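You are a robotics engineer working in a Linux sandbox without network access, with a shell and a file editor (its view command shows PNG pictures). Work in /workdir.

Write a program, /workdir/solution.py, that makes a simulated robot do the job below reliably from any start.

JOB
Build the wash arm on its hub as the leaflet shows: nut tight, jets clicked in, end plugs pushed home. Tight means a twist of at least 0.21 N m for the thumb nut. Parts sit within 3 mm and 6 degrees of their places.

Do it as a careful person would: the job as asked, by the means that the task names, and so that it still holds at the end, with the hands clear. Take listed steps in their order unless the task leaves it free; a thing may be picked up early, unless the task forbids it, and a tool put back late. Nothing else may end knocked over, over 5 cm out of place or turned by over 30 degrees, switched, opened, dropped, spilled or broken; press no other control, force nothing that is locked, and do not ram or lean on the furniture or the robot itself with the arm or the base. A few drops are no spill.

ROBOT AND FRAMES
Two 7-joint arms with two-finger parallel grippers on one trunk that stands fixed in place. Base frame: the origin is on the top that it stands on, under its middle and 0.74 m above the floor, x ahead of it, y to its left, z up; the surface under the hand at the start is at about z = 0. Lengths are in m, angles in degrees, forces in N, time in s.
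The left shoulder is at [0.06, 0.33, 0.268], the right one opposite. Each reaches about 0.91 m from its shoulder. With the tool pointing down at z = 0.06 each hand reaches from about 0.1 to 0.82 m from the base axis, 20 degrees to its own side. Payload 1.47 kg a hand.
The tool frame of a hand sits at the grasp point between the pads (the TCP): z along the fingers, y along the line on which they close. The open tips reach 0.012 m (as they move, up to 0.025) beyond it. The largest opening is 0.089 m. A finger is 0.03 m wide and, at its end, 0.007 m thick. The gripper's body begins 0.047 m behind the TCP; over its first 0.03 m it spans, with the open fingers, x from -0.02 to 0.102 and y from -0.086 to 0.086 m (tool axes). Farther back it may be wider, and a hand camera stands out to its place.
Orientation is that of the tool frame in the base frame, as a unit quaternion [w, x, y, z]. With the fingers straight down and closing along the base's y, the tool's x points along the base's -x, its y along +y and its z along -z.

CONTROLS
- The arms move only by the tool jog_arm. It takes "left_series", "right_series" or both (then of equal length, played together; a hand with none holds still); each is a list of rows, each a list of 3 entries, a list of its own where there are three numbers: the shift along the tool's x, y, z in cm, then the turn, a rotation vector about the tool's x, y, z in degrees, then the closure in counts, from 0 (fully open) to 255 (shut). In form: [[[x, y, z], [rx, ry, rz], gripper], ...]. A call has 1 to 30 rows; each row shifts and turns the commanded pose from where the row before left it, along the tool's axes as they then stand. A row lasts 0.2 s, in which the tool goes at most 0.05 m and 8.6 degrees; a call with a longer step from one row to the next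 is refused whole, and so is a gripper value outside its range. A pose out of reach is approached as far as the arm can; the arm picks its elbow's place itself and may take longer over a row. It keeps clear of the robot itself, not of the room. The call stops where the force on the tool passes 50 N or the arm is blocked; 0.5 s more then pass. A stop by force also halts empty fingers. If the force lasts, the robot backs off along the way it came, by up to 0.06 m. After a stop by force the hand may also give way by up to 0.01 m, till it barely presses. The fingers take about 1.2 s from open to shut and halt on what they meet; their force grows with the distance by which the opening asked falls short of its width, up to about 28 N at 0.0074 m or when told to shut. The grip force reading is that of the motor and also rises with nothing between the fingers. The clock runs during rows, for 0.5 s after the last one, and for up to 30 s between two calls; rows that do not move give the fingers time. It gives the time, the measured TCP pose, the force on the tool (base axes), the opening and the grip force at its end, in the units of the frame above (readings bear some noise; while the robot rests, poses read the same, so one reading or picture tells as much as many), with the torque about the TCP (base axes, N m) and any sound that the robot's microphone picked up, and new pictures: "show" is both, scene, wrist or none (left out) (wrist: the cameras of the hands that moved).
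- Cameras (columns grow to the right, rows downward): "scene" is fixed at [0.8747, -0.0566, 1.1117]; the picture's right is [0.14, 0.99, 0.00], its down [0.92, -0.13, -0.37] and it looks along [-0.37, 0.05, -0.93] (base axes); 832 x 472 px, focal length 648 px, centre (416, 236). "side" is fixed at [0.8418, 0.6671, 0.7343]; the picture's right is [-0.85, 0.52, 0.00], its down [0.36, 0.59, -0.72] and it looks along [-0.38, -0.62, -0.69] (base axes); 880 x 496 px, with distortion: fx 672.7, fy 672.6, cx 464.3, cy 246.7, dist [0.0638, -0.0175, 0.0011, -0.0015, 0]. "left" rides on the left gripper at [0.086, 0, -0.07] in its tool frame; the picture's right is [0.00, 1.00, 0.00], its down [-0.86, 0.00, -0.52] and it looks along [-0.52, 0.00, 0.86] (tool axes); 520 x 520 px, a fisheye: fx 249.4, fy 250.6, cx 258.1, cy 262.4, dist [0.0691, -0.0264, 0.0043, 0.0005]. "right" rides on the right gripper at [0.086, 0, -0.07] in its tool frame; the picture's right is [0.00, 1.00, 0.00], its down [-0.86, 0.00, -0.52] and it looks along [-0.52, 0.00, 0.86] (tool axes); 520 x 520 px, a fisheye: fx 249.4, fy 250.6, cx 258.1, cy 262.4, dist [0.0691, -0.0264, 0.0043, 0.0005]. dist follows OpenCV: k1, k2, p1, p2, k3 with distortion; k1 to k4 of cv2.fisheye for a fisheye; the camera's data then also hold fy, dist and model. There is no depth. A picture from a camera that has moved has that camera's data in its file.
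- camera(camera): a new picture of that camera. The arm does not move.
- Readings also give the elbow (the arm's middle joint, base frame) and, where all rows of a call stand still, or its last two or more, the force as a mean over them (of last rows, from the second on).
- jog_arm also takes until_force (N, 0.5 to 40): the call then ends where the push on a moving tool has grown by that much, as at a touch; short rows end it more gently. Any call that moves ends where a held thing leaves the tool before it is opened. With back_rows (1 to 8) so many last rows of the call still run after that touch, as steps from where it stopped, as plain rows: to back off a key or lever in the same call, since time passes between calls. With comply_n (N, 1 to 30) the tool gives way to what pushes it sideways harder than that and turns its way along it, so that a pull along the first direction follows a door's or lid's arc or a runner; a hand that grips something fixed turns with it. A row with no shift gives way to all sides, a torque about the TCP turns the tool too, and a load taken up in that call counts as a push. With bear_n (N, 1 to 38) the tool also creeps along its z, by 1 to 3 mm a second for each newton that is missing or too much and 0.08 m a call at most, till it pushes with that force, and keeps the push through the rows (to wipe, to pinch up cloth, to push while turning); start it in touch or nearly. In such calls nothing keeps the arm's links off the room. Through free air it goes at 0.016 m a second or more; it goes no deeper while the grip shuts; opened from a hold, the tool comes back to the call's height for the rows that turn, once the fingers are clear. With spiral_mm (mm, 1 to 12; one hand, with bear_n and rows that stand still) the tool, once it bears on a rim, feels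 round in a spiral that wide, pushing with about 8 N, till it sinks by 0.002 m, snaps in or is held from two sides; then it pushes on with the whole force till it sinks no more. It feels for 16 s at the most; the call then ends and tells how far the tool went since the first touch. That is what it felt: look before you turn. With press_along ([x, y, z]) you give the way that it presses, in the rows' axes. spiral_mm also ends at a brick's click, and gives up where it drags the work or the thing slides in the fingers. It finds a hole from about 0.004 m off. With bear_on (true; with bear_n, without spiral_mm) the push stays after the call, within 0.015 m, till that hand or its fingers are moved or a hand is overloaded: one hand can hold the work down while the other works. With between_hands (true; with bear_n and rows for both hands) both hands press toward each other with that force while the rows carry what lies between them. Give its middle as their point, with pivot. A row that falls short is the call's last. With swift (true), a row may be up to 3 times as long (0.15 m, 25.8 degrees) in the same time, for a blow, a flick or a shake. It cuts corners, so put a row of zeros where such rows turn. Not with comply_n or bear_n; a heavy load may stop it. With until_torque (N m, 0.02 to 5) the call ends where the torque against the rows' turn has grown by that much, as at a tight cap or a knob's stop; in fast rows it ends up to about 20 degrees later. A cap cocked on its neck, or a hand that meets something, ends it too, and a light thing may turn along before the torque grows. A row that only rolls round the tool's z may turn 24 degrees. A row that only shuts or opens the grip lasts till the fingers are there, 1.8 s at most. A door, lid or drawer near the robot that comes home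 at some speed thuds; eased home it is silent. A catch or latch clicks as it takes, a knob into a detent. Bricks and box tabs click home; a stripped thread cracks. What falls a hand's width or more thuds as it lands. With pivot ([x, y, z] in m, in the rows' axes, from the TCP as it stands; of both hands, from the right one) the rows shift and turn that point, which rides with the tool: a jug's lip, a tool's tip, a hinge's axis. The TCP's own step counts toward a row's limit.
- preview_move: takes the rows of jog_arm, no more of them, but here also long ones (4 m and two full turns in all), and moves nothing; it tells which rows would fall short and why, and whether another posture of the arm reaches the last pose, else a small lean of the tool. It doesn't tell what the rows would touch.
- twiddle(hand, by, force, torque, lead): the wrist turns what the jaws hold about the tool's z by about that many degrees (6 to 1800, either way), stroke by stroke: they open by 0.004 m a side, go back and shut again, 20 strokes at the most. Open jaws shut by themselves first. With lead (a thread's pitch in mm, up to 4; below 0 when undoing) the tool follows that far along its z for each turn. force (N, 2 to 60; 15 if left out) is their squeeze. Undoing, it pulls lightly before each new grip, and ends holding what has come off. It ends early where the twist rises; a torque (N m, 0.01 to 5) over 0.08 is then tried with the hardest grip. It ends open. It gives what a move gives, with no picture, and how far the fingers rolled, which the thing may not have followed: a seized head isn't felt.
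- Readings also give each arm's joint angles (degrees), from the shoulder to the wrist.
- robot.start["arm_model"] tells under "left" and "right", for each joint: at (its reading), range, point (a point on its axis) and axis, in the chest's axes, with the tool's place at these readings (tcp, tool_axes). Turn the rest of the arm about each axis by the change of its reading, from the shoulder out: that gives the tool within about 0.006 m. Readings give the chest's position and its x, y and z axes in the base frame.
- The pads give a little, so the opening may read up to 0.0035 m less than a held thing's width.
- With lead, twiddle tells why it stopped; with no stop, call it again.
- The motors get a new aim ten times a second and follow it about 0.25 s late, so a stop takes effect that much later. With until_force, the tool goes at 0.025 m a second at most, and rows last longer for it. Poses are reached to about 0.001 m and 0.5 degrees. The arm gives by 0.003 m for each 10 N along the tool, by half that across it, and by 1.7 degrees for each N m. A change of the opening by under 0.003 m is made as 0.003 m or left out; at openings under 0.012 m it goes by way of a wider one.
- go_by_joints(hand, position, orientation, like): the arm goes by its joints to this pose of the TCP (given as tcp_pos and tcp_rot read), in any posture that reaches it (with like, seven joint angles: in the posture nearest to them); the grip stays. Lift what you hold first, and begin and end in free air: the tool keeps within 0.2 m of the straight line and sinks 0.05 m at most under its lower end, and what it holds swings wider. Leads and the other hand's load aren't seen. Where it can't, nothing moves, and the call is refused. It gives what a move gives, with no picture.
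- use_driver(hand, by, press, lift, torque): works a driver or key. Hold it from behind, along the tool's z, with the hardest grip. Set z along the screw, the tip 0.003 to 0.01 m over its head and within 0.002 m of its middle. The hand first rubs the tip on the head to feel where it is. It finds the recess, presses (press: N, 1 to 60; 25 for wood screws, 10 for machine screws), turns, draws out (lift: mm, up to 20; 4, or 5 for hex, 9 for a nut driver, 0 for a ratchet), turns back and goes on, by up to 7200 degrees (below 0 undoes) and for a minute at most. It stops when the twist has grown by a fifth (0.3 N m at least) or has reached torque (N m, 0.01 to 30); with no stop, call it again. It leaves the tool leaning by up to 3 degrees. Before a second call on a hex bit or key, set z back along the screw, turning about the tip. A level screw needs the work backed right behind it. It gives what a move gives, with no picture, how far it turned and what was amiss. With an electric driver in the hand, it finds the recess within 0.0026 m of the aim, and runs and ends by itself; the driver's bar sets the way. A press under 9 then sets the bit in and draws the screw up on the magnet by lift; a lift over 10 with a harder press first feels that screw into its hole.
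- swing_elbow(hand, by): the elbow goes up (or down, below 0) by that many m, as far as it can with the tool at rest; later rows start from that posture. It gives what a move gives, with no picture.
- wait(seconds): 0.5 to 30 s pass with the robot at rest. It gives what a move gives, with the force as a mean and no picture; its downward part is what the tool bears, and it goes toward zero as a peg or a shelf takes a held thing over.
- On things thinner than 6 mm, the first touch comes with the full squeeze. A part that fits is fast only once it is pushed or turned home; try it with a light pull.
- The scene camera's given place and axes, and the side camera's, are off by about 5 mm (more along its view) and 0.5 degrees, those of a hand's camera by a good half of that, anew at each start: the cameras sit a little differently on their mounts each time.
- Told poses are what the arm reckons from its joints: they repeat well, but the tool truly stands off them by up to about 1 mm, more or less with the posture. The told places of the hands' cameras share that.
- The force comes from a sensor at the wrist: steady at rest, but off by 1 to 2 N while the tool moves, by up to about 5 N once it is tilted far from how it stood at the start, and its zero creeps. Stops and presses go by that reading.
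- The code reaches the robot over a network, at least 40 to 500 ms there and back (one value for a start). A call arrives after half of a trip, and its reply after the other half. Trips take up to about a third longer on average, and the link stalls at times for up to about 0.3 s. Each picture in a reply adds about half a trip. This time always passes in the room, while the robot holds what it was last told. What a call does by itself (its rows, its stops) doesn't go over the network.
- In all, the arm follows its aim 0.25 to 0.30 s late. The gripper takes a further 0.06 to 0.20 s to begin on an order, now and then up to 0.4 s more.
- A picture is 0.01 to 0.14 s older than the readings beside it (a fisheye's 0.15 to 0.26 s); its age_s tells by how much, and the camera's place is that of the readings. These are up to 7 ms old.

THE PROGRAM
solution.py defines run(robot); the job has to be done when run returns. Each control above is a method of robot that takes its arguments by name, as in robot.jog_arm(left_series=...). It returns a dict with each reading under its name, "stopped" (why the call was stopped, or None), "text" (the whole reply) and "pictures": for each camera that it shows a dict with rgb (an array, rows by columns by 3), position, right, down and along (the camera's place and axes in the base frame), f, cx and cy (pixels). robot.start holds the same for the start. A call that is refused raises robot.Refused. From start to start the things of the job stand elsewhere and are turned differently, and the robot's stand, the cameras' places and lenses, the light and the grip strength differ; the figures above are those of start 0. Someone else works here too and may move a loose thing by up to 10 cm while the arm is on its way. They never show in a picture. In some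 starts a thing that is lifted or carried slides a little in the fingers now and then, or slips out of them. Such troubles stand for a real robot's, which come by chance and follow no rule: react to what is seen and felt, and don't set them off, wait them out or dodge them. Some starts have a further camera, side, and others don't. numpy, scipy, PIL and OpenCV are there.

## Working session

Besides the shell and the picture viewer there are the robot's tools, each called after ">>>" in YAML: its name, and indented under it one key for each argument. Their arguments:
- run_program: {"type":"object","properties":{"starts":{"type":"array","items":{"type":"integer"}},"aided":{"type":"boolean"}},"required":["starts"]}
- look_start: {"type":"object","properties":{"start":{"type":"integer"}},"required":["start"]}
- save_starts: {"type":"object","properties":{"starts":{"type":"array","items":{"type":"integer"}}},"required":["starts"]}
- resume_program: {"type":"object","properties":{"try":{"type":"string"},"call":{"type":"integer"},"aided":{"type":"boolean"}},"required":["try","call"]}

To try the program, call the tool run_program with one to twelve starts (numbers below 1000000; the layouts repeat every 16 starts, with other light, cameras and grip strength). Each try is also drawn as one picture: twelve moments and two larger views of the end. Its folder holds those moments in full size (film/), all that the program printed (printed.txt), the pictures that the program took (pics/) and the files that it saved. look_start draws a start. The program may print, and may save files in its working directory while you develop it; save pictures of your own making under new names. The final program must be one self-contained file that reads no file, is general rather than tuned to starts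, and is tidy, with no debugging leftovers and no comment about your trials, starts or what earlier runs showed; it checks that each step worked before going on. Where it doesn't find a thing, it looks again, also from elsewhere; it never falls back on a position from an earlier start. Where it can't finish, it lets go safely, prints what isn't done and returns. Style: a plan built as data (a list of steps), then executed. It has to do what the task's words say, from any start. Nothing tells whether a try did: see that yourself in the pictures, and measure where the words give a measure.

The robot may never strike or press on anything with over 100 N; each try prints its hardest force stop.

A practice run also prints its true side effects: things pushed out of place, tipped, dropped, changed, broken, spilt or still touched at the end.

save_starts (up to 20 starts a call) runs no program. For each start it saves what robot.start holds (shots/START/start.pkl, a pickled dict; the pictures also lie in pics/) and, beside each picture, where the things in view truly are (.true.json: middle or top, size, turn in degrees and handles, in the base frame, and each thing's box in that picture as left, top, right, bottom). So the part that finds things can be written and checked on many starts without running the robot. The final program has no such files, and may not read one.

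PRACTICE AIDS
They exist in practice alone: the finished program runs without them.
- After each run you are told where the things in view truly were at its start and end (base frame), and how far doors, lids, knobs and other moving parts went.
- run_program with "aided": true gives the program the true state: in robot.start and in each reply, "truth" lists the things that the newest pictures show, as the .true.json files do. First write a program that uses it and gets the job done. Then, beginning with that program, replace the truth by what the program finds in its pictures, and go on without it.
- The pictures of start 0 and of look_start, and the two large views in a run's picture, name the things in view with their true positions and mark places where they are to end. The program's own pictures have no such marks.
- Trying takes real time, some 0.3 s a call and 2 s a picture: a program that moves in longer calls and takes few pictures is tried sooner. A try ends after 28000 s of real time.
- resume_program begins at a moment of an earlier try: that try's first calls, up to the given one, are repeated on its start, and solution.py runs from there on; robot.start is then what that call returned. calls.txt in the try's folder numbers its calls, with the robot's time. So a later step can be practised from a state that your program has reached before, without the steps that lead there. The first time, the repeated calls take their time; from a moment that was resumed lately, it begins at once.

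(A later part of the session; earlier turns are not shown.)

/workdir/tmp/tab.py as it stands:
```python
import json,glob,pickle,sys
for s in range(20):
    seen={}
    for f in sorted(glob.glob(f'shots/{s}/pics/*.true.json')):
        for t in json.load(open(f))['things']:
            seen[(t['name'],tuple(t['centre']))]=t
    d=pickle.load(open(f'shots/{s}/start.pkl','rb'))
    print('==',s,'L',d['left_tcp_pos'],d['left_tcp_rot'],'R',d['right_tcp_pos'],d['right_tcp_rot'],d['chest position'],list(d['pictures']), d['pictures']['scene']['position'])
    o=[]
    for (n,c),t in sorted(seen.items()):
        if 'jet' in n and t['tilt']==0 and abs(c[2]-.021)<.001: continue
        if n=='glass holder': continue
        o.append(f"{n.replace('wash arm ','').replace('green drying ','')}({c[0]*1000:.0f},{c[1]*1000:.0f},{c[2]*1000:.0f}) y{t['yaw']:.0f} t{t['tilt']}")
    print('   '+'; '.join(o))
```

```bash
cd /workdir && sed -i "s/t\['yaw'\]/t.get('yaw',999)/; s/range(20)/range(11,18)/; s/t\['tilt'\]/t.get('tilt',-1)/g" tmp/tab.py && python3 tmp/tab.py; python3 - <<'E'
import json,glob
S={}
for f in glob.glob('/workdir/shots/*/pics/*.true.json'):
    for t in json.load(open(f))['things']:
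        S.setdefault(t['name'],set()).add((tuple(t.get('size',())),tuple(k for k in t if k not in('name','centre','size','yaw','tilt','foot_top_z','box'))))
for k,v in S.items(): print(k,list(v)[:4])
E
```

```text
== 11 L [0.4909, -0.0288, 0.3116] [0.0, 0.0, 1.0, 0.0] R [0.3842, -0.4565, 0.338] [0.0, 0.0, 1.0, 0.0] [0.0001, 0.0, 0.2679] ['scene', 'right', 'left', 'side'] [ 0.6825 -0.5903  1.1542]
   bearing ring(400,-285,23) y105 t0; blue jet(452,-114,8) y90 t90; blue jet(560,-247,8) y98 t90; blue saucer(330,50,18) y90 t0; brass spacer(386,-232,22) y105 t0; end plug(302,-227,29) y-126 t0; end plug(353,-345,20) y-52 t29; board(406,-227,13) y105 t0; red jet(560,-287,8) y79 t90; red napkin(482,227,28) y999 t-1; thumb nut(373,-179,27) y105 t0; wash arm(455,-861,26) y96 t5; hub(433,-567,47) y88 t0
== 12 L [0.4047, 0.4564, 0.3136] [0.0, 0.001, 1.0, 0.0] R [0.4617, 0.0201, 0.2929] [0.0, 0.0, 1.0, 0.0] [0.0001, 0.0001, 0.268] ['scene', 'right', 'left', 'side'] [ 0.8892 -0.0261  1.1402]
   bearing ring(462,133,14) y71 t39; blue jet(488,333,8) y-77 t90; blue jet(589,327,8) y36 t90; blue saucer(380,500,18) y90 t0; brass spacer(402,324,13) y12 t51; end plug(400,195,29) y-90 t0; end plug(400,265,29) y90 t0; red jet(530,132,8) y165 t90; red jet(607,179,8) y6 t90; thumb nut(460,285,27) y90 t0; wash arm(536,-403,26) y-78 t0; hub(432,-50,47) y-136 t0; white serving board(285,500,5) y90 t0
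== 13 L [0.3174, -0.0444, 0.3777] [0.0, 0.0, 1.0, 0.0] R [0.3666, -0.5166, 0.3801] [0.0, 0.0, 1.0, 0.0] [0.0001, -0.0, 0.2679] ['scene', 'right', 'left', 'side'] [ 0.5799 -0.5341  1.1675]
   bearing ring(525,-227,23) y176 t0; blue jet(368,-319,8) y158 t90; blue jet(506,-316,8) y-148 t90; blue saucer(330,50,18) y90 t0; brass spacer(410,-220,22) y90 t0; end plug(350,-255,29) y-90 t0; end plug(350,-185,29) y90 t0; thumb nut(410,-165,27) y90 t0; wash arm(418,-865,25) y36 t8; hub(418,-581,47) y-123 t0; white serving board(235,50,5) y90 t0
== 14 L [0.4134, 0.3413, 0.3487] [-0.001, 0.001, 1.0, 0.0] R [0.3869, -0.062, 0.3239] [0.0, 0.0, 1.0, 0.0] [-0.0, 0.0001, 0.2681] ['scene', 'right', 'left', 'side'] [ 0.8321 -0.1396  1.0643]
   bearing ring(460,175,23) y90 t0; blue jet(503,333,8) y-125 t90; blue saucer(380,500,18) y90 t0; brass spacer(494,273,22) y-157 t0; end plug(400,195,29) y-90 t0; end plug(400,265,29) y90 t0; board(480,230,13) y90 t0; red jet(507,127,8) y159 t90; thumb nut(441,334,15) y-179 t90; wash arm(505,-376,26) y161 t0; hub(425,-48,47) y21 t0; leaflet(159,-9,133) y91 t0
== 15 L [0.3881, -0.0541, 0.3202] [0.0, -0.001, 1.0, 0.0] R [0.3841, -0.5126, 0.2858] [0.0, 0.0, 1.0, 0.0] [-0.0001, -0.0, 0.2679] ['scene', 'right', 'left', 'side'] [ 0.8099 -0.5828  1.0539]
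   bearing ring(562,-277,13) y89 t31; blue jet(300,-225,8) y-19 t90; blue jet(393,-118,8) y0 t90; blue saucer(330,50,18) y90 t0; brass spacer(540,-230,22) y89 t0; end plug(344,-173,29) y178 t0; end plug(359,-291,29) y85 t0; board(430,-220,13) y90 t0; red jet(509,-322,8) y26 t90; thumb nut(328,-122,13) y-176 t40; wash arm(481,-780,25) y-132 t6; hub(403,-489,47) y-143 t0; leaflet(154,-641,133) y87 t0
== 16 L [0.4544, 0.4165, 0.2772] [0.001, 0.0, 1.0, 0.0] R [0.4632, -0.0057, 0.3385] [0.001, 0.002, 1.0, 0.0] [-0.0, 0.0001, 0.2679] ['scene', 'right', 'left', 'side'] [ 0.7332 -0.0407  1.1386]
   bearing ring(461,228,23) y-36 t0; blue jet(434,132,8) y-117 t90; blue jet(568,329,8) y121 t90; blue jet(611,298,8) y-80 t90; blue saucer(380,500,18) y90 t0; brass spacer(586,138,14) y-51 t61; end plug(400,195,29) y-90 t0; end plug(400,265,29) y90 t0; board(480,230,13) y90 t0; thumb nut(460,285,27) y90 t0; wash arm(529,-385,25) y52 t7; hub(424,-94,47) y121 t0
== 17 L [0.4211, 0.3854, 0.3627] [0.0, 0.001, 1.0, -0.001] R [0.3827, -0.0831, 0.3718] [0.0, 0.001, 1.0, 0.0] [-0.0, -0.0001, 0.268] ['scene', 'right', 'left', 'side'] [0.8261 0.1667 1.106 ]
   bearing ring(460,175,23) y90 t0; blue jet(610,296,8) y-128 t90; blue jet(611,201,8) y116 t90; blue saucer(380,500,18) y90 t0; brass spacer(488,225,22) y6 t0; end plug(400,195,29) y-90 t0; end plug(400,265,29) y90 t0; red jet(552,132,8) y59 t90; thumb nut(460,285,27) y90 t0; wash arm(558,-404,26) y-87 t5; hub(515,-67,47) y101 t0; leaflet(203,-20,133) y95 t0
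wash arm hub [((0.15, 0.15, 0.093), ())]
bearing ring [((0.036, 0.036, 0.009), ())]
wash arm [((0.34, 0.042, 0.032), ())]
end plug [((0.042, 0.03, 0.022), ())]
brass spacer [((0.03, 0.03, 0.008), ())]
blue jet [((0.016, 0.016, 0.022), ())]
red jet [((0.016, 0.016, 0.022), ())]
thumb nut [((0.032, 0.032, 0.017), ())]
blue saucer [((0.13, 0.13, 0.016), ())]
green drying board [((0.17, 0.23, 0.025), ())]
glass holder [((0.092, 0.068, 0.05), ())]
wash arm leaflet [((0.42, 0.193, 0.265), ())]
white serving board [((0.15, 0.31, 0.01), ())]
red napkin [((), ('corners', 'top_z', 'own_corners', 'lies_open'))]
yellow drying board [((0.07, 0.35, 0.015), ())]
```

```bash
cd /workdir && python3 -c "
import cv2,numpy as np
a=cv2.imread('shots/10/pics/000_scene.png')
H=cv2.getPerspectiveTransform(np.float32([[2,177],[244,11],[326,148],[138,289]]),np.float32([[0,0],[1260,0],[1260,900],[0,900]]))
cv2.imwrite('tmp/a.png',cv2.warpPerspective(a,H,(1260,900),flags=cv2.INTER_CUBIC))
"
```

```text
(no output)
```

View /workdir/tmp/a.png

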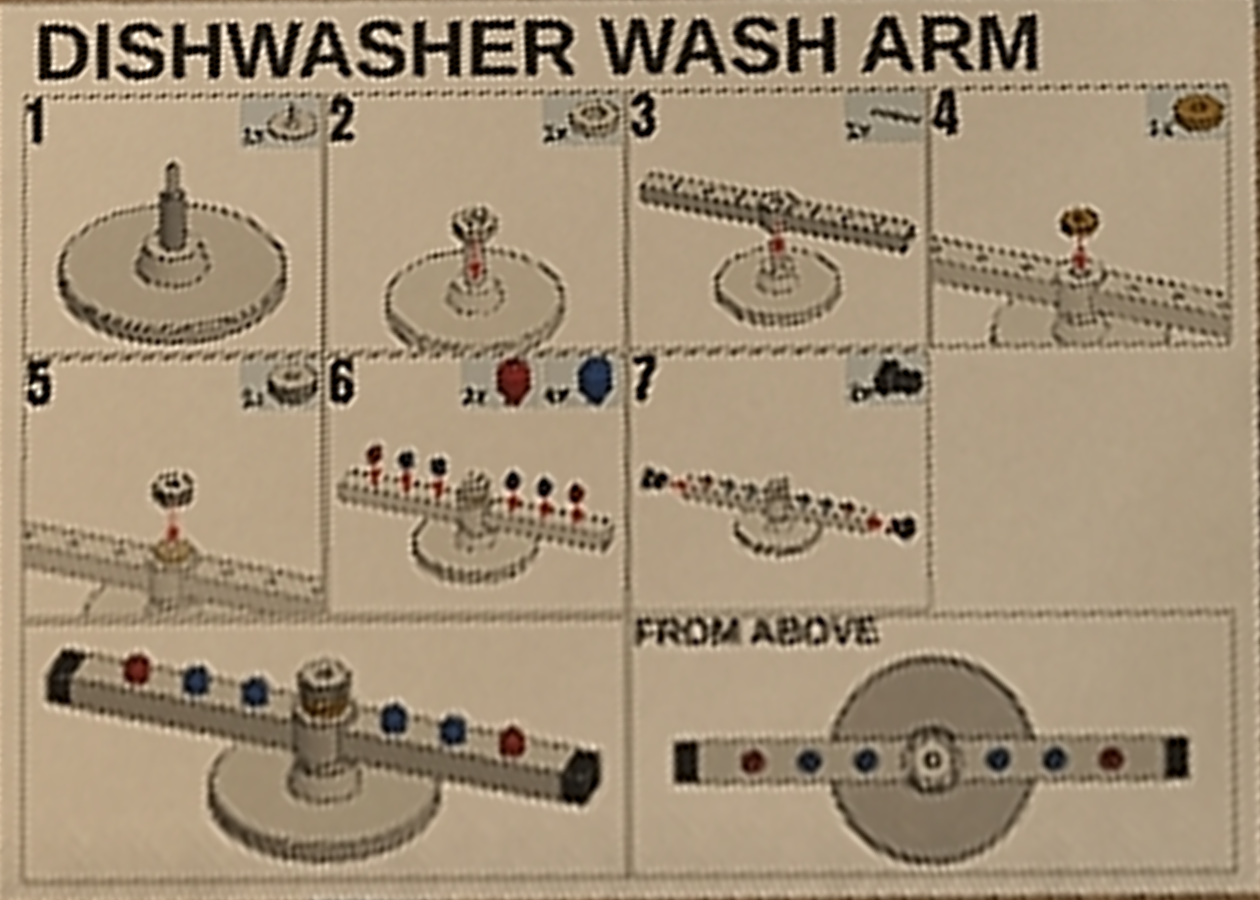

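```bash
cd /workdir && mkdir -p dev && cat > dev/base0.py <<'E'
import numpy as np, cv2, pickle, time
from scipy.spatial.transform import Rotation as Rot

def rot_of(q): return Rot.from_quat([q[1],q[2],q[3],q[0]]).as_matrix()
def quat_of(R):
    q=Rot.from_matrix(R).as_quat(); return [float(q[3]),float(q[0]),float(q[1]),float(q[2])]
def rv(v): return Rot.from_rotvec(np.radians(v)).as_matrix()
DOWN=np.diag([-1.,1,-1])
def down(yaw=0,pitch=0,roll=0): return rv([0,0,yaw])@DOWN@rv([0,pitch,0])@rv([roll,0,0])

class Rig:
    def __init__(s,robot):
        s.r=robot; s.last=robot.start; s.grip={'left':0,'right':0}; s.n=0
        for h in s.grip:
            if s.last[h+'_grip_width']<0.08: s.grip[h]=255
    def pose(s,h): return np.array(s.last[h+'_tcp_pos']),rot_of(s.last[h+'_tcp_rot'])
    def rows(s,h,p,R,step=0.04,turn=8):
        p0,R0=s.pose(h); p=np.array(p,float)
        w=np.degrees(Rot.from_matrix(R0.T@R).as_rotvec())
        n=int(max(1,np.ceil(np.linalg.norm(p-p0)/step),np.ceil(np.linalg.norm(w)/turn)))
        out=[]
        for i in range(n):
            Ri=R0@rv(w*i/n)
            out.append([(Ri.T@(p-p0)/n*100).tolist(),(w/n).tolist(),s.grip[h]])
        return out
    def jog(s,h,rows,**k):
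        for i in range(0,len(rows),30):
            s.last=s.r.jog_arm(**{h+'_series':rows[i:i+30]},**k)
            if s.last['stopped']: print('STOP',s.last['stopped']); break
        return s.last
    def move(s,h,p,R=None,step=0.04,turn=8,**k):
        if R is None: R=s.pose(h)[1]
        return s.jog(h,s.rows(h,p,R,step,turn),**k)
    def setgrip(s,h,g):
        s.grip[h]=int(g); return s.jog(h,[[[0,0,0],[0,0,0],int(g)]])
    def shot(s,cam,name=None):
        r=s.r.camera(camera=cam); s.n+=1
        d=dict(r['pictures'][cam]); d['truth']=r.get('truth'); d['cam']=cam
        d['read']={k:v for k,v in s.last.items() if k not in('pictures','text','truth','arm_model')}
        pickle.dump(d,open(f'shot_{name or s.n}.pkl','wb'))
        return r
    def truth(s):
        T={}
        for c in('scene','side'):
            for t in s.r.camera(camera=c)['truth']: T[(t['name'],tuple(t['centre']))]=t
        return list(T.values())
E
cat > dev/e1.py <<'E'
def run(robot):
    g=Rig(robot)
    print(type(robot.start['truth']), robot.start['truth'][:2] if isinstance(robot.start['truth'],list) else robot.start['truth'])
    t=time.time()
    r=g.move('left',[0.50,0.25,0.08],down())
    print(r['text']); print([k for k in r]); print(time.time()-t)
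    r=g.shot('left','a'); print(r['text']); print([k for k in r]); print(time.time()-t)
    g.move('left',[0.59,0.30,0.055],down()); g.shot('left','b')
    g.move('left',[0.58,0.16,0.06],down()); g.shot('left','c')
    g.move('left',[0.42,0.23,0.065],down()); g.shot('left','d')
    for c in (0,40,80,120,160,200,220,240,255):
        r=g.setgrip('left',c); print(c,r['left_grip_width'],r['left_finger_force'],r['left_tcp_pos'],r['clock'])
    g.shot('left','e')
    g.move('left',[0.42,0.3,0.25],down())
    g.move('right',[0.40,-0.094,0.13],down()); g.shot('right','f')
    g.move('right',[0.53,-0.385,0.13],down())
    g.move('right',[0.53,-0.385,0.08],down()); g.shot('right','g')
    g.move('right',[0.6,-0.1,0.08],down())
    for c in (0,100,160,210,255):
        g.setgrip('right',c)
        g.move('right',[0.6,-0.1,0.035],down())
        r=g.move('right',[0.6,-0.1,0.005],down(),step=0.001,until_force=3)
        print(c,r['right_grip_width'],r['right_tcp_pos'],r['right_force'])
        if c==0: print(r['text'])
        g.move('right',[0.6,-0.1,0.05],down()); print(g.last['right_tcp_pos'])
E
cat dev/base0.py dev/e1.py > solution.py
```

```text
(no output)
```

>>> run_program:
  starts: [0]
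  aided: true

```text
start 0: the program ran to its end; ended at 73 s after 45 calls; force stops 0; side effects: none; picture: runs/002_start0/film.png
truly, at the start (base frame, m): wash arm hub middle [0.425, -0.094, 0.047], turned 121.0 degrees; bearing ring middle [0.461, 0.228, 0.023], turned -36.0 degrees; wash arm middle [0.529, -0.385, 0.025], turned 52.0 degrees; end plug middle [0.4, 0.195, 0.029], turned -90.0 degrees; end plug middle [0.4, 0.265, 0.029], turned 90.0 degrees; brass spacer middle [0.586, 0.138, 0.014], turned -51.0 degrees; blue jet middle [0.565, 0.23, 0.021], turned 90.0 degrees; blue jet middle [0.434, 0.133, 0.008], turned -117.0 degrees; red jet middle [0.565, 0.18, 0.021], turned 90.0 degrees; blue jet middle [0.568, 0.329, 0.008], turned 121.0 degrees; blue jet middle [0.611, 0.298, 0.008], turned -80.0 degrees; red jet middle [0.515, 0.18, 0.021], turned 90.0 degrees; thumb nut middle [0.46, 0.285, 0.027], turned 90.0 degrees; wash arm leaflet middle [0.181, -0.032, 0.133], turned 96.0 degrees; green drying board middle [0.48, 0.23, 0.013], turned 90.0 degrees; glass holder middle [0.26, 0.497, 0.035], turned 90.0 degrees
truly, at the end (base frame, m): wash arm hub middle [0.425, -0.094, 0.047], turned 121.0 degrees; bearing ring middle [0.461, 0.228, 0.023], turned -36.0 degrees; wash arm middle [0.529, -0.385, 0.025], turned 52.0 degrees; end plug middle [0.4, 0.195, 0.029], turned -90.0 degrees; end plug middle [0.4, 0.265, 0.029], turned 90.0 degrees; brass spacer middle [0.586, 0.138, 0.014], turned -51.0 degrees; blue jet middle [0.565, 0.23, 0.021], turned 90.0 degrees; blue jet middle [0.434, 0.133, 0.008], turned -117.0 degrees; red jet middle [0.565, 0.18, 0.021], turned 90.0 degrees; blue jet middle [0.568, 0.329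, 0.008], turned 121.0 degrees; blue jet middle [0.611, 0.298, 0.008], turned -80.0 degrees; red jet middle [0.515, 0.18, 0.021], turned 90.0 degrees; thumb nut middle [0.46, 0.285, 0.027], turned 90.0 degrees; green drying board middle [0.48, 0.23, 0.013], turned 90.0 degrees; yellow drying board middle [0.466, -0.351, 0.008], turned 100.0 degrees; blue saucer middle [0.38, 0.5, 0.018], turned 90.0 degrees
307, 0.0659] 12.3
80 0.0607 0.1 [0.4204, 0.2306, 0.0659] 13.7
120 0.0467 0.0 [0.4204, 0.2306, 0.0658] 15.2
160 0.0329 0.1 [0.4204, 0.2306, 0.0658] 16.6
200 0.0189 0.1 [0.4204, 0.2306, 0.0658] 18.1
220 0.012 0.0 [0.4204, 0.2306, 0.0657] 19.3
240 0.006 0.0 [0.4204, 0.2306, 0.0657] 20.6
255 0.0 23.0 [0.4204, 0.2306, 0.0657] 21.8
STOP stopped in row 26 (right hand): the force on the tool changed by as much as was asked; the commanded pose now lies on the row's line, as far along as the tool got
0 0.0888 [0.6006, -0.1004, 0.0122] [0.2, -0.4, 1.0]
clock: 43.1
left_tcp_pos: [0.4201, 0.3003, 0.2498]
left_tcp_rot: [-0.002, -0.001, 1.0, -0.002]
left_force: [-0.1, 0.3, 0.0]
left_ft_torque: [-0.04, -0.01, 0.0]
left_grip_width: 0.0
left_finger_force: 22.3
left_joint angles: [83.2, -53.5, -57.9, 131.2, -42.8, 85.9, -136.4]
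left_elbow: [0.0779, 0.5529, 0.4649]
right_tcp_pos: [0.6006, -0.1004, 0.0122]
right_tcp_rot: [0.0, 0.0, 1.0, 0.0]
right_force: [0.2, -0.4, 1.0]
right_ft_torque: [0.04, 0.05, 0.01]
right_grip_width: 0.0888
right_finger_force: 0.2
right_joint angles: [155.5, -63.8, -116.5, 94.7, -63.1, 64.2, -122.4]
right_elbow: [0.3279, -0.401, 0.3758]
right joints allow a turn about the tool's z of: [310.0, -50.0]
chest position: [-0.0002, -0.0001, 0.2681]
chest axes: [[1.0, 0.0, 0.0], [0.0, 1.0, 0.0], [0.0, 0.0, 1.0]]
stopped in row 26 (right hand): the force on the tool changed by as much as was asked; the commanded pose now lies on the row's line, as far along as the tool got
[0.6, -0.1002, 0.0492]
STOP stopped in row 14 (right hand): the force on the tool changed by as much as was asked; the commanded pose now lies on the row's line, as far along as the tool got
100 0.0541 [0.6006, -0.0996, 0.0222] [0.1, -0.3, 0.9]
[0.5991, -0.1, 0.0502]
STOP stopped in row 13 (right hand): the force on the tool changed by as much as was asked; the commanded pose now lies on the row's line, as far along as the tool got
160 0.0329 [0.5998, -0.1006, 0.0247] [0.0, -0.4, 0.9]
[0.6003, -0.1001, 0.0497]
STOP stopped in row 13 (right hand): the force on the tool changed by as much as was asked; the commanded pose now lies on the row's line, as far along as the tool got
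210 0.0161 [0.6005, -0.1006, 0.025] [0.1, -0.4, 0.7]
[0.5996, -0.1003, 0.0494]
STOP stopped in row 13 (right hand): the force on the tool changed by as much as was asked; the commanded pose now lies on the row's line, as far along as the tool got
255 0.0 [0.6002, -0.0996, 0.0242] [0.3, -0.4, 0.5]
[0.6003, -0.1004, 0.0495]
```

```bash
cd /workdir; ls runs runs/002_start0 runs/002_start0/pics; head -c 4500 runs/002_start0/printed.txt; head -5 runs/002_start0/calls.txt | cut -c1-300; df -h . | tail -1
```

```text
runs:
002_start0

runs/002_start0:
calls.txt
film
film.png
pics
printed.txt
shot_a.pkl
shot_b.pkl
shot_c.pkl
shot_d.pkl
shot_e.pkl
shot_f.pkl
shot_g.pkl
solution.py

runs/002_start0/pics:
000_left.json
000_left.png
000_right.json
000_right.png
000_scene.json
000_scene.png
000_side.json
000_side.png
002_left.json
002_left.png
004_left.json
004_left.png
007_left.json
007_left.png
009_left.json
009_left.png
021_left.json
021_left.png
025_right.json
025_right.png
029_right.json
029_right.png
<class 'list'> [{'name': 'wash arm hub', 'centre': [0.425, -0.094, 0.047], 'size': [0.15, 0.15, 0.093], 'yaw': 121.0, 'tilt': 0, 'foot_top_z': [0.0, 0.093]}, {'name': 'bearing ring', 'centre': [0.461, 0.228, 0.023], 'size': [0.036, 0.036, 0.009], 'yaw': -36.0, 'tilt': 0, 'foot_top_z': [0.018, 0.027]}]
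clock: 2.6
left_tcp_pos: [0.5001, 0.2503, 0.0793]
left_tcp_rot: [-0.002, 0.0, 1.0, 0.0]
left_force: [-0.3, 0.0, 0.0]
left_ft_torque: [0.01, -0.04, 0.0]
left_grip_width: 0.0888
left_finger_force: 0.1
left_joint angles: [114.0, -49.2, -97.4, 127.8, -58.5, 61.7, -129.2]
left_elbow: [0.2, 0.5161, 0.4539]
right_tcp_pos: [0.3874, -0.0552, 0.2938]
right_tcp_rot: [0.0, 0.0, 1.0, 0.0]
right_force: [0.1, -0.1, 0.0]
right_ft_torque: [0.0, 0.01, 0.0]
right_grip_width: 0.0888
right_finger_force: 0.1
right_joint angles: [35.4, -10.0, 4.3, 116.8, 0.7, 73.1, -140.6]
right_elbow: [0.0579, -0.326, 0.566]
left joints allow a turn about the tool's z of: [50.0, -340.0]
chest position: [-0.0002, -0.0001, 0.2681]
chest axes: [[1.0, 0.0, 0.0], [0.0, 1.0, 0.0], [0.0, 0.0, 1.0]]
['stopped', 'text', 'clock', 'left_tcp_pos', 'left_tcp_rot', 'left_force', 'left_ft_torque', 'left_grip_width', 'left_finger_force', 'left_joint angles', 'left_elbow', 'right_tcp_pos', 'right_tcp_rot', 'right_force', 'right_ft_torque', 'right_grip_width', 'right_finger_force', 'right_joint angles', 'right_elbow', "left joints allow a turn about the tool's z of", 'chest position', 'chest axes', 'truth', 'pictures']
1.7402000427246094
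taken
['stopped', 'text', 'taken', 'truth', 'pictures']
2.5638465881347656
0 0.0888 0.0 [0.4204, 0.2307, 0.0659] 10.8
40 0.0747 0.1 [0.4204, 0.2307, 0.0659] 12.3
80 0.0607 0.1 [0.4204, 0.2306, 0.0659] 13.7
120 0.0467 0.0 [0.4204, 0.2306, 0.0658] 15.2
160 0.0329 0.1 [0.4204, 0.2306, 0.0658] 16.6
200 0.0189 0.1 [0.4204, 0.2306, 0.0658] 18.1
220 0.012 0.0 [0.4204, 0.2306, 0.0657] 19.3
240 0.006 0.0 [0.4204, 0.2306, 0.0657] 20.6
255 0.0 23.0 [0.4204, 0.2306, 0.0657] 21.8
STOP stopped in row 26 (right hand): the force on the tool changed by as much as was asked; the commanded pose now lies on the row's line, as far along as the tool got
0 0.0888 [0.6006, -0.1004, 0.0122] [0.2, -0.4, 1.0]
clock: 43.1
left_tcp_pos: [0.4201, 0.3003, 0.2498]
left_tcp_rot: [-0.002, -0.001, 1.0, -0.002]
left_force: [-0.1, 0.3, 0.0]
left_ft_torque: [-0.04, -0.01, 0.0]
left_grip_width: 0.0
left_finger_force: 22.3
left_joint angles: [83.2, -53.5, -57.9, 131.2, -42.8, 85.9, -136.4]
left_elbow: [0.0779, 0.5529, 0.4649]
right_tcp_pos: [0.6006, -0.1004, 0.0122]
right_tcp_rot: [0.0, 0.0, 1.0, 0.0]
right_force: [0.2, -0.4, 1.0]
right_ft_torque: [0.04, 0.05, 0.01]
right_grip_width: 0.0888
right_finger_force: 0.2
right_joint angles: [155.5, -63.8, -116.5, 94.7, -63.1, 64.2, -122.4]
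right_elbow: [0.3279, -0.401, 0.3758]
right joints allow a turn about the tool's z of: [310.0, -50.0]
chest position: [-0.0002, -0.0001, 0.2681]
chest axes: [[1.0, 0.0, 0.0], [0.0, 1.0, 0.0], [0.0, 0.0, 1.0]]
stopped in row 26 (right hand): the force on the tool changed by as much as was asked; the commanded pose now lies on the row's line, as far along as the tool got
[0.6, -0.1002, 0.0492]
STOP stopped in row 14 (right hand): the force on the tool changed by as much as was asked; the commanded pose now lies on the row's line, as far along as the tool got
100 0.0541 [0.6006, -0.0996, 0.0222] [0.1, -0.3, 0.9]
[0.5991, -0.1, 0.0502]
STOP stopped in row 13 (right hand): the force on the tool changed by as much as was asked; the commanded pose now lies on the row's line, as far along as the tool got
160 0.0329 [0.5998, -0.1006, 0.0247] [0.0, -0.4, 0.9]
[0.6003, -0.1001, 0.0497]
STOP stopped in row 13 (right hand): the force on the tool changed by as much as was asked; the commanded pose now lies on the row's line, as far along as the tool got
210 0.0161 [0.6005, -0.1006, 0.025] [0.1, -0.4, 0.7]
[0.5996, -0.1003, 0.0494]
STOP stopped in row 13 (right hand): the force on the tool changed by as much as was asked; the commanded pose now lies on the row's line, as far along as the tool got
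255 0.0 [0.6002, -0.0996, 0.0242] [0.3, -0.4, 0.5]
[0.6003, -0.1004, 0.0495]
1 2.6 s jog_arm
2 2.9 s camera
3 4.6 s jog_arm
4 4.9 s camera
5 6.7 s jog_arm
/dev/vda        252G  1.5G   80G   2% /
```

```bash
cd /workdir && cat > dev/mont.py <<'E'
import sys,cv2,numpy as np
# mont.py out cols scale x0 y0 x1 y1 files...
out=sys.argv[1]; cols=int(sys.argv[2]); sc=float(sys.argv[3]); x0,y0,x1,y1=map(int,sys.argv[4:8])
ims=[]
for f in sys.argv[8:]:
    a=cv2.imread(f)[y0:y1,x0:x1]; b=np.zeros((y1-y0,x1-x0,3),np.uint8); b[:a.shape[0],:a.shape[1]]=a
    b=cv2.resize(b,None,fx=sc,fy=sc,interpolation=cv2.INTER_CUBIC if sc>=1 else cv2.INTER_AREA)
    cv2.putText(b,f.split('/')[-1][:-4],(2,12),0,0.4,(0,255,255),1); ims.append(b)
while len(ims)%cols: ims.append(np.zeros_like(ims[0]))
cv2.imwrite(out,np.vstack([np.hstack(ims[i:i+cols]) for i in range(0,len(ims),cols)]))
E
p=runs/002_start0/pics; python3 dev/mont.py tmp/a.png 2 2 60 60 460 440 $p/002_left.png $p/004_left.png $p/007_left.png $p/009_left.png;  python3 dev/mont.py tmp/b.png 3 1.3 40 40 480 480 $p/021_left.png $p/025_right.png $p/029_right.png
```

```text
(no output)
```

View /workdir/tmp/a.png

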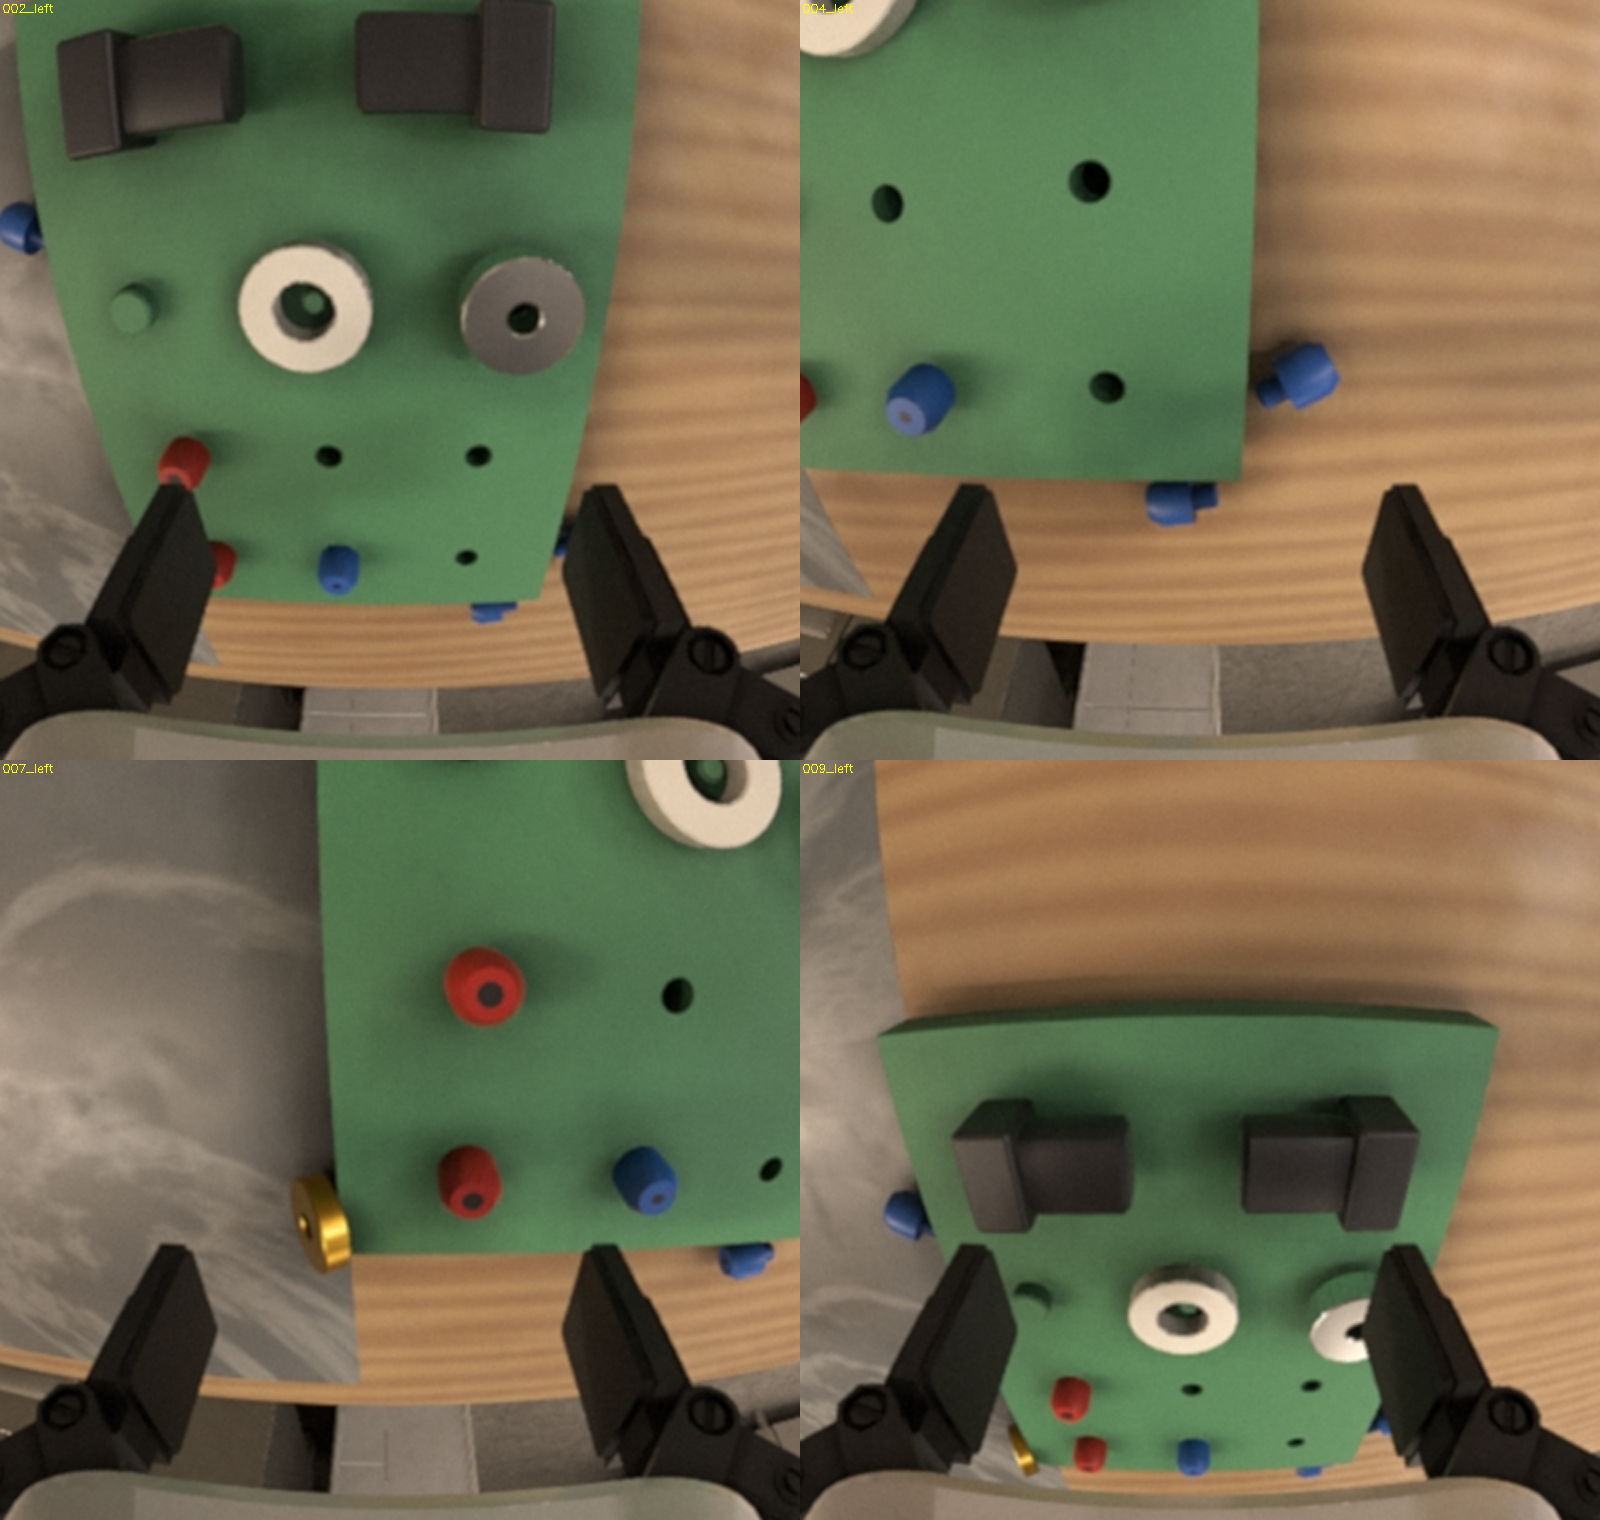

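View /workdir/tmp/b.png

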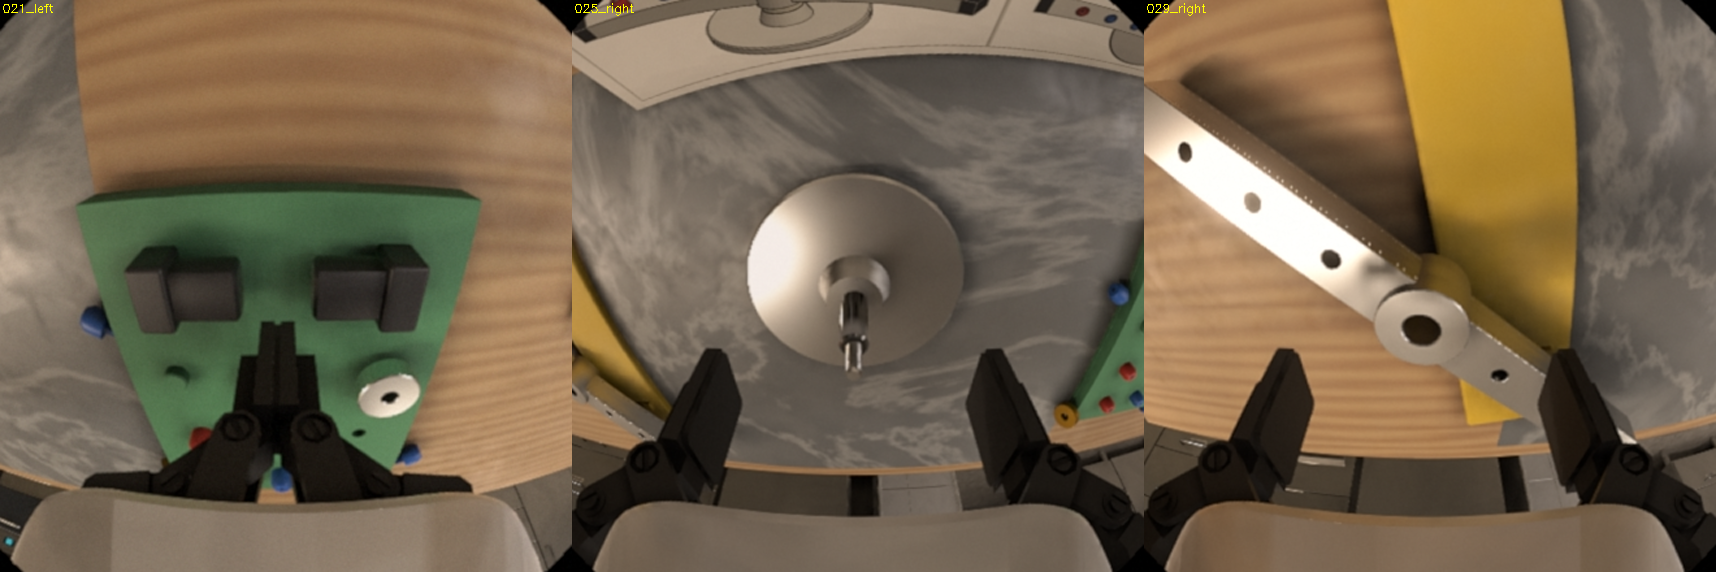

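```bash
cd /workdir && cat > dev/e2.py <<'E'
def run(robot):
    g=Rig(robot)
    # start 9
    g.move('left',[0.50,0.33,0.07],down()); g.shot('left','nut1')
    g.move('left',[0.56,0.33,0.06],down()); g.shot('left','nut2')
    g.move('left',[0.49,0.32,0.07],down(90)); g.shot('left','nut3')
    g.move('left',[0.49,0.38,0.07],down(90)); g.shot('left','nut4')
    g.move('left',[0.49,0.30,0.1],down(-40)); g.shot('left','nut5')
    g.move('left',[0.36,0.23,0.1],down(0,0))
    g.move('left',[0.36,0.23,0.06],down(0,-40)); g.shot('left','plugside')
    g.move('left',[0.45,0.10,0.25],down(0,0))
    g.move('right',[0.45,-0.2,0.25],down(0,0))
    g.move('left',[0.5,0.10,0.15],down(90,0))
    g.setgrip('left',160)
    g.move('right',[0.42,-0.15,0.12],down(0,-40))
    g.move('right',[0.44,-0.073,0.12],down(0,-45)); g.shot('right','hubside')
    g.move('right',[0.44,-0.073,0.17],down(0,0))
    g.move('right',[0.52,-0.073,0.125],down(0,0)); g.shot('right','hubtop')
    g.move('right',[0.58,-0.073,0.125],down(0,0)); g.shot('right','hubtop2')
    g.move('right',[0.5,-0.37,0.125],down(0,0)); g.shot('right','armtop')
    g.move('right',[0.43,-0.38,0.075],down(-123,-40)); g.shot('right','armside')
    g.move('right',[0.43,-0.38,0.12],down(-123,0)); g.shot('right','armtop2')
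    g.move('right',[0.59,-0.465,0.12],down(-213,0))
    g.move('right',[0.59,-0.465,0.06],down(-213,-20)); g.shot('right','armend'); print(g.last['text'])
    g.move('right',[0.59,-0.465,0.15],down(-120,0))
    g.move('right',[0.6,-0.22,0.15],down(0,0))
    g.setgrip('right',210)
    for pit in (0,10,20,30,45,60,70,-10,-20,-30):
        g.move('right',[0.62,-0.24,0.05],down(0,pit))
        g.move('right',[0.62,-0.24,0.034],down(0,pit))
        r=g.move('right',[0.62,-0.24,0.015],down(0,pit),step=0.0007,until_force=3)
        print('touch',pit,r['right_grip_width'],r['right_tcp_pos'],r['right_force'],r['right_ft_torque'],r['right_tcp_rot'],r['right_joint angles'])
        g.move('right',[0.62,-0.24,0.06],down(0,pit))
E
cat dev/base0.py dev/e2.py > solution.py; python3 -c "
exec(open('dev/base0.py').read())
print(down(0,-40).round(2))"
```

```text
[[-0.77  0.    0.64]
 [ 0.    1.    0.  ]
 [-0.64  0.   -0.77]]
```

```bash
cd /workdir && python3 - <<'E'
s=open('dev/e2.py').read()
s=s.replace("""    g.move('left',[0.36,0.23,0.1],down(0,0))
    g.move('left',[0.36,0.23,0.06],down(0,-40)); g.shot('left','plugside')
""","""    g.move('left',[0.40,0.26,0.1],down(-30,0))
    g.move('left',[0.41,0.255,0.07],down(-30,-35)); g.shot('left','plugside')
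""").replace("""    g.move('left',[0.5,0.10,0.15],down(90,0))
    g.setgrip('left',160)
    g.move('right',[0.42,-0.15,0.12],down(0,-40))
""","""    g.move('left',[0.5,0.06,0.22],down(0,0))
    g.setgrip('left',210)
    g.move('right',[0.5,-0.15,0.19],down(50,-60))
    g.move('right',[0.45,-0.03,0.22],down(50,-60)); g.shot('right','finger'); print(g.last['text'])
    g.move('left',[0.5,0.06,0.22],down(-30,0)); g.shot('right','finger2')
    g.move('left',[0.5,0.06,0.22],down(55,0)); g.shot('right','finger3')
    g.move('left',[0.5,0.3,0.25],down(0,0))
""")
open('dev/e2.py','w').write(s)
E
cat dev/base0.py dev/e2.py > solution.py
```

```text
(no output)
```

>>> run_program:
  starts: [9]
  aided: true

```text
start 9: the program ran to its end; ended at 156 s after 85 calls; force stops 0; side effects: none; picture: runs/003_start9/film.png
truly, at the start (base frame, m): wash arm hub middle [0.496, -0.073, 0.047], turned -5.0 degrees; bearing ring middle [0.46, 0.175, 0.023], turned 90.0 degrees; wash arm middle [0.438, -0.368, 0.026], turned -33.0 degrees; end plug middle [0.4, 0.195, 0.029], turned -90.0 degrees; end plug middle [0.4, 0.265, 0.029], turned 90.0 degrees; brass spacer middle [0.46, 0.23, 0.022], turned 90.0 degrees; blue jet middle [0.565, 0.23, 0.021], turned 90.0 degrees; blue jet middle [0.445, 0.328, 0.008], turned 0.0 degrees; red jet middle [0.565, 0.18, 0.021], turned 90.0 degrees; blue jet middle [0.515, 0.28, 0.021], turned 90.0 degrees; blue jet middle [0.36, 0.32, 0.008], turned 102.0 degrees; red jet middle [0.515, 0.18, 0.021], turned 90.0 degrees; thumb nut middle [0.491, 0.333, 0.015], turned -162.0 degrees; green drying board middle [0.48, 0.23, 0.013], turned 90.0 degrees; blue saucer middle [0.38, 0.5, 0.018], turned 90.0 degrees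; wash arm leaflet middle [0.175, -0.002, 0.133], turned 93.0 degrees
truly, at the end (base frame, m): wash arm hub middle [0.496, -0.073, 0.047], turned -5.0 degrees; bearing ring middle [0.46, 0.175, 0.023], turned 90.0 degrees; wash arm middle [0.438, -0.368, 0.026], turned -33.0 degrees; end plug middle [0.4, 0.195, 0.029], turned -90.0 degrees; end plug middle [0.4, 0.265, 0.029], turned 90.0 degrees; brass spacer middle [0.46, 0.23, 0.022], turned 90.0 degrees; blue jet middle [0.565, 0.23, 0.021], turned 90.0 degrees; blue jet middle [0.445, 0.328, 0.008], turned 0.0 degrees; red jet middle [0.565, 0.18, 0.021], turned 90.0 degrees; blue jet middle [0.515, 0.28, 0.021], turned 90.0 degrees; blue jet middle [0.36, 0.32, 0.008], turned 102.0 degrees; red jet middle [0.515, 0.18, 0.021], turned 90.0 degrees; thumb nut middle [0.491, 0.333, 0.015], turned -162.0 degrees; yellow drying board middle [0.453, -0.392, 0.008], turned 83.0 degrees; green drying board middle [0.48, 0.23, 0.013], turned 90.0 degrees; blue saucer middle [0.38, 0.5, 0.018], turned 90.0 degrees
pose now lies on the row's line, as far along as the tool got
touch 20 0.016 [0.6197, -0.2402, 0.029] [-0.1, 0.0, 1.4] [-0.04, -0.02, 0.02] [-0.172, 0.0, 0.985, -0.001] [150.4, -71.1, -113.5, 73.7, -52.8, 90.4, -145.1]
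STOP stopped in row 10 (right hand): the force on the tool changed by as much as was asked; the commanded pose now lies on the row's line, as far along as the tool got
touch 30 0.016 [0.6198, -0.2403, 0.0295] [-0.2, 0.3, 1.0] [-0.07, -0.03, 0.06] [-0.26, 0.001, 0.966, -0.001] [161.7, -77.1, -116.0, 52.1, -49.3, 105.1, -151.4]
STOP stopped in row 16 (right hand): the force on the tool changed by as much as was asked; the commanded pose now lies on the row's line, as far along as the tool got
touch 45 0.016 [0.6045, -0.2431, 0.0292] [0.1, 0.2, 1.0] [-0.02, -0.08, 0.02] [-0.338, 0.0, 0.941, 0.004] [175.8, -84.9, -119.2, 24.2, -48.3, 120.7, -160.3]
STOP stopped in row 4 (right hand): the force on the tool changed by as much as was asked; the commanded pose now lies on the row's line, as far along as the tool got
touch 60 0.016 [0.5999, -0.2427, 0.0292] [0.1, 0.4, 0.5] [-0.05, -0.05, 0.05] [-0.346, 0.0, 0.938, 0.004] [175.6, -85.0, -119.1, 24.6, -47.9, 121.4, -159.9]
STOP stopped in row 6 (right hand): the force on the tool changed by as much as was asked; the commanded pose now lies on the row's line, as far along as the tool got
touch 70 0.016 [0.594, -0.2441, 0.0291] [-0.5, 0.6, 1.0] [-0.1, -0.07, 0.08] [-0.358, 0.004, 0.934, 0.006] [175.3, -85.3, -118.9, 24.6, -47.4, 122.5, -159.4]
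STOP stopped in row 12 (right hand): the force on the tool changed by as much as was asked; the commanded pose now lies on the row's line, as far along as the tool got
touch -10 0.016 [0.6194, -0.2406, 0.0278] [0.3, -0.2, 0.7] [0.01, 0.09, 0.01] [0.087, -0.001, 0.996, -0.001] [127.8, -71.3, -103.1, 109.1, -84.5, 66.2, -124.4]
STOP stopped in row 10 (right hand): the force on the tool changed by as much as was asked; the commanded pose now lies on the row's line, as far along as the tool got
touch -20 0.016 [0.6197, -0.2399, 0.0293] [0.5, -0.3, 1.0] [0.04, 0.11, 0.0] [0.172, 0.004, 0.985, -0.003] [124.3, -69.0, -104.6, 116.5, -95.9, 58.6, -115.3]
STOP stopped in row 10 (right hand): the force on the tool changed by as much as was asked; the commanded pose now lies on the row's line, as far along as the tool got
touch -30 0.016 [0.6198, -0.24, 0.0296] [0.0, 0.0, 0.7] [0.02, 0.04, -0.02] [0.26, 0.001, 0.965, -0.001] [121.3, -67.5, -106.6, 122.5, -111.1, 52.4, -104.6]
```

```bash
cd /workdir; grep -E "^touch" runs/003_start9/printed.txt | cut -c1-60 | head -3; grep -vE "^(left_|right_|chest|clock|touch|STOP stopped in row .*asked)" runs/003_start9/printed.txt | head; cat > dev/unpk.py <<'E'
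import sys,glob,pickle,cv2
for f in glob.glob(sys.argv[1]+'/shot_*.pkl'):
    d=pickle.load(open(f,'rb')); cv2.imwrite('tmp/'+f.split('shot_')[-1][:-4]+'.png',d['rgb'][...,::-1])
E
python3 dev/unpk.py runs/003_start9; cd tmp; python3 ../dev/mont.py A.png 4 1.0 50 50 470 430 nut2.png nut3.png nut4.png plugside.png finger.png finger2.png finger3.png hubside.png hubtop2.png armtop.png armside.png armend.png
```

```text
touch 0 0.016 [0.6201, -0.2402, 0.0254] [-0.1, 0.0, 0.6] [-0
touch 10 0.016 [0.62, -0.2405, 0.0277] [-0.1, 0.1, 1.2] [-0.
touch 20 0.016 [0.6197, -0.2402, 0.029] [-0.1, 0.0, 1.4] [-0
right joints allow a turn about the tool's z of: [360.0, -70.0]
right joints allow a turn about the tool's z of: [160.0, -220.0]
```

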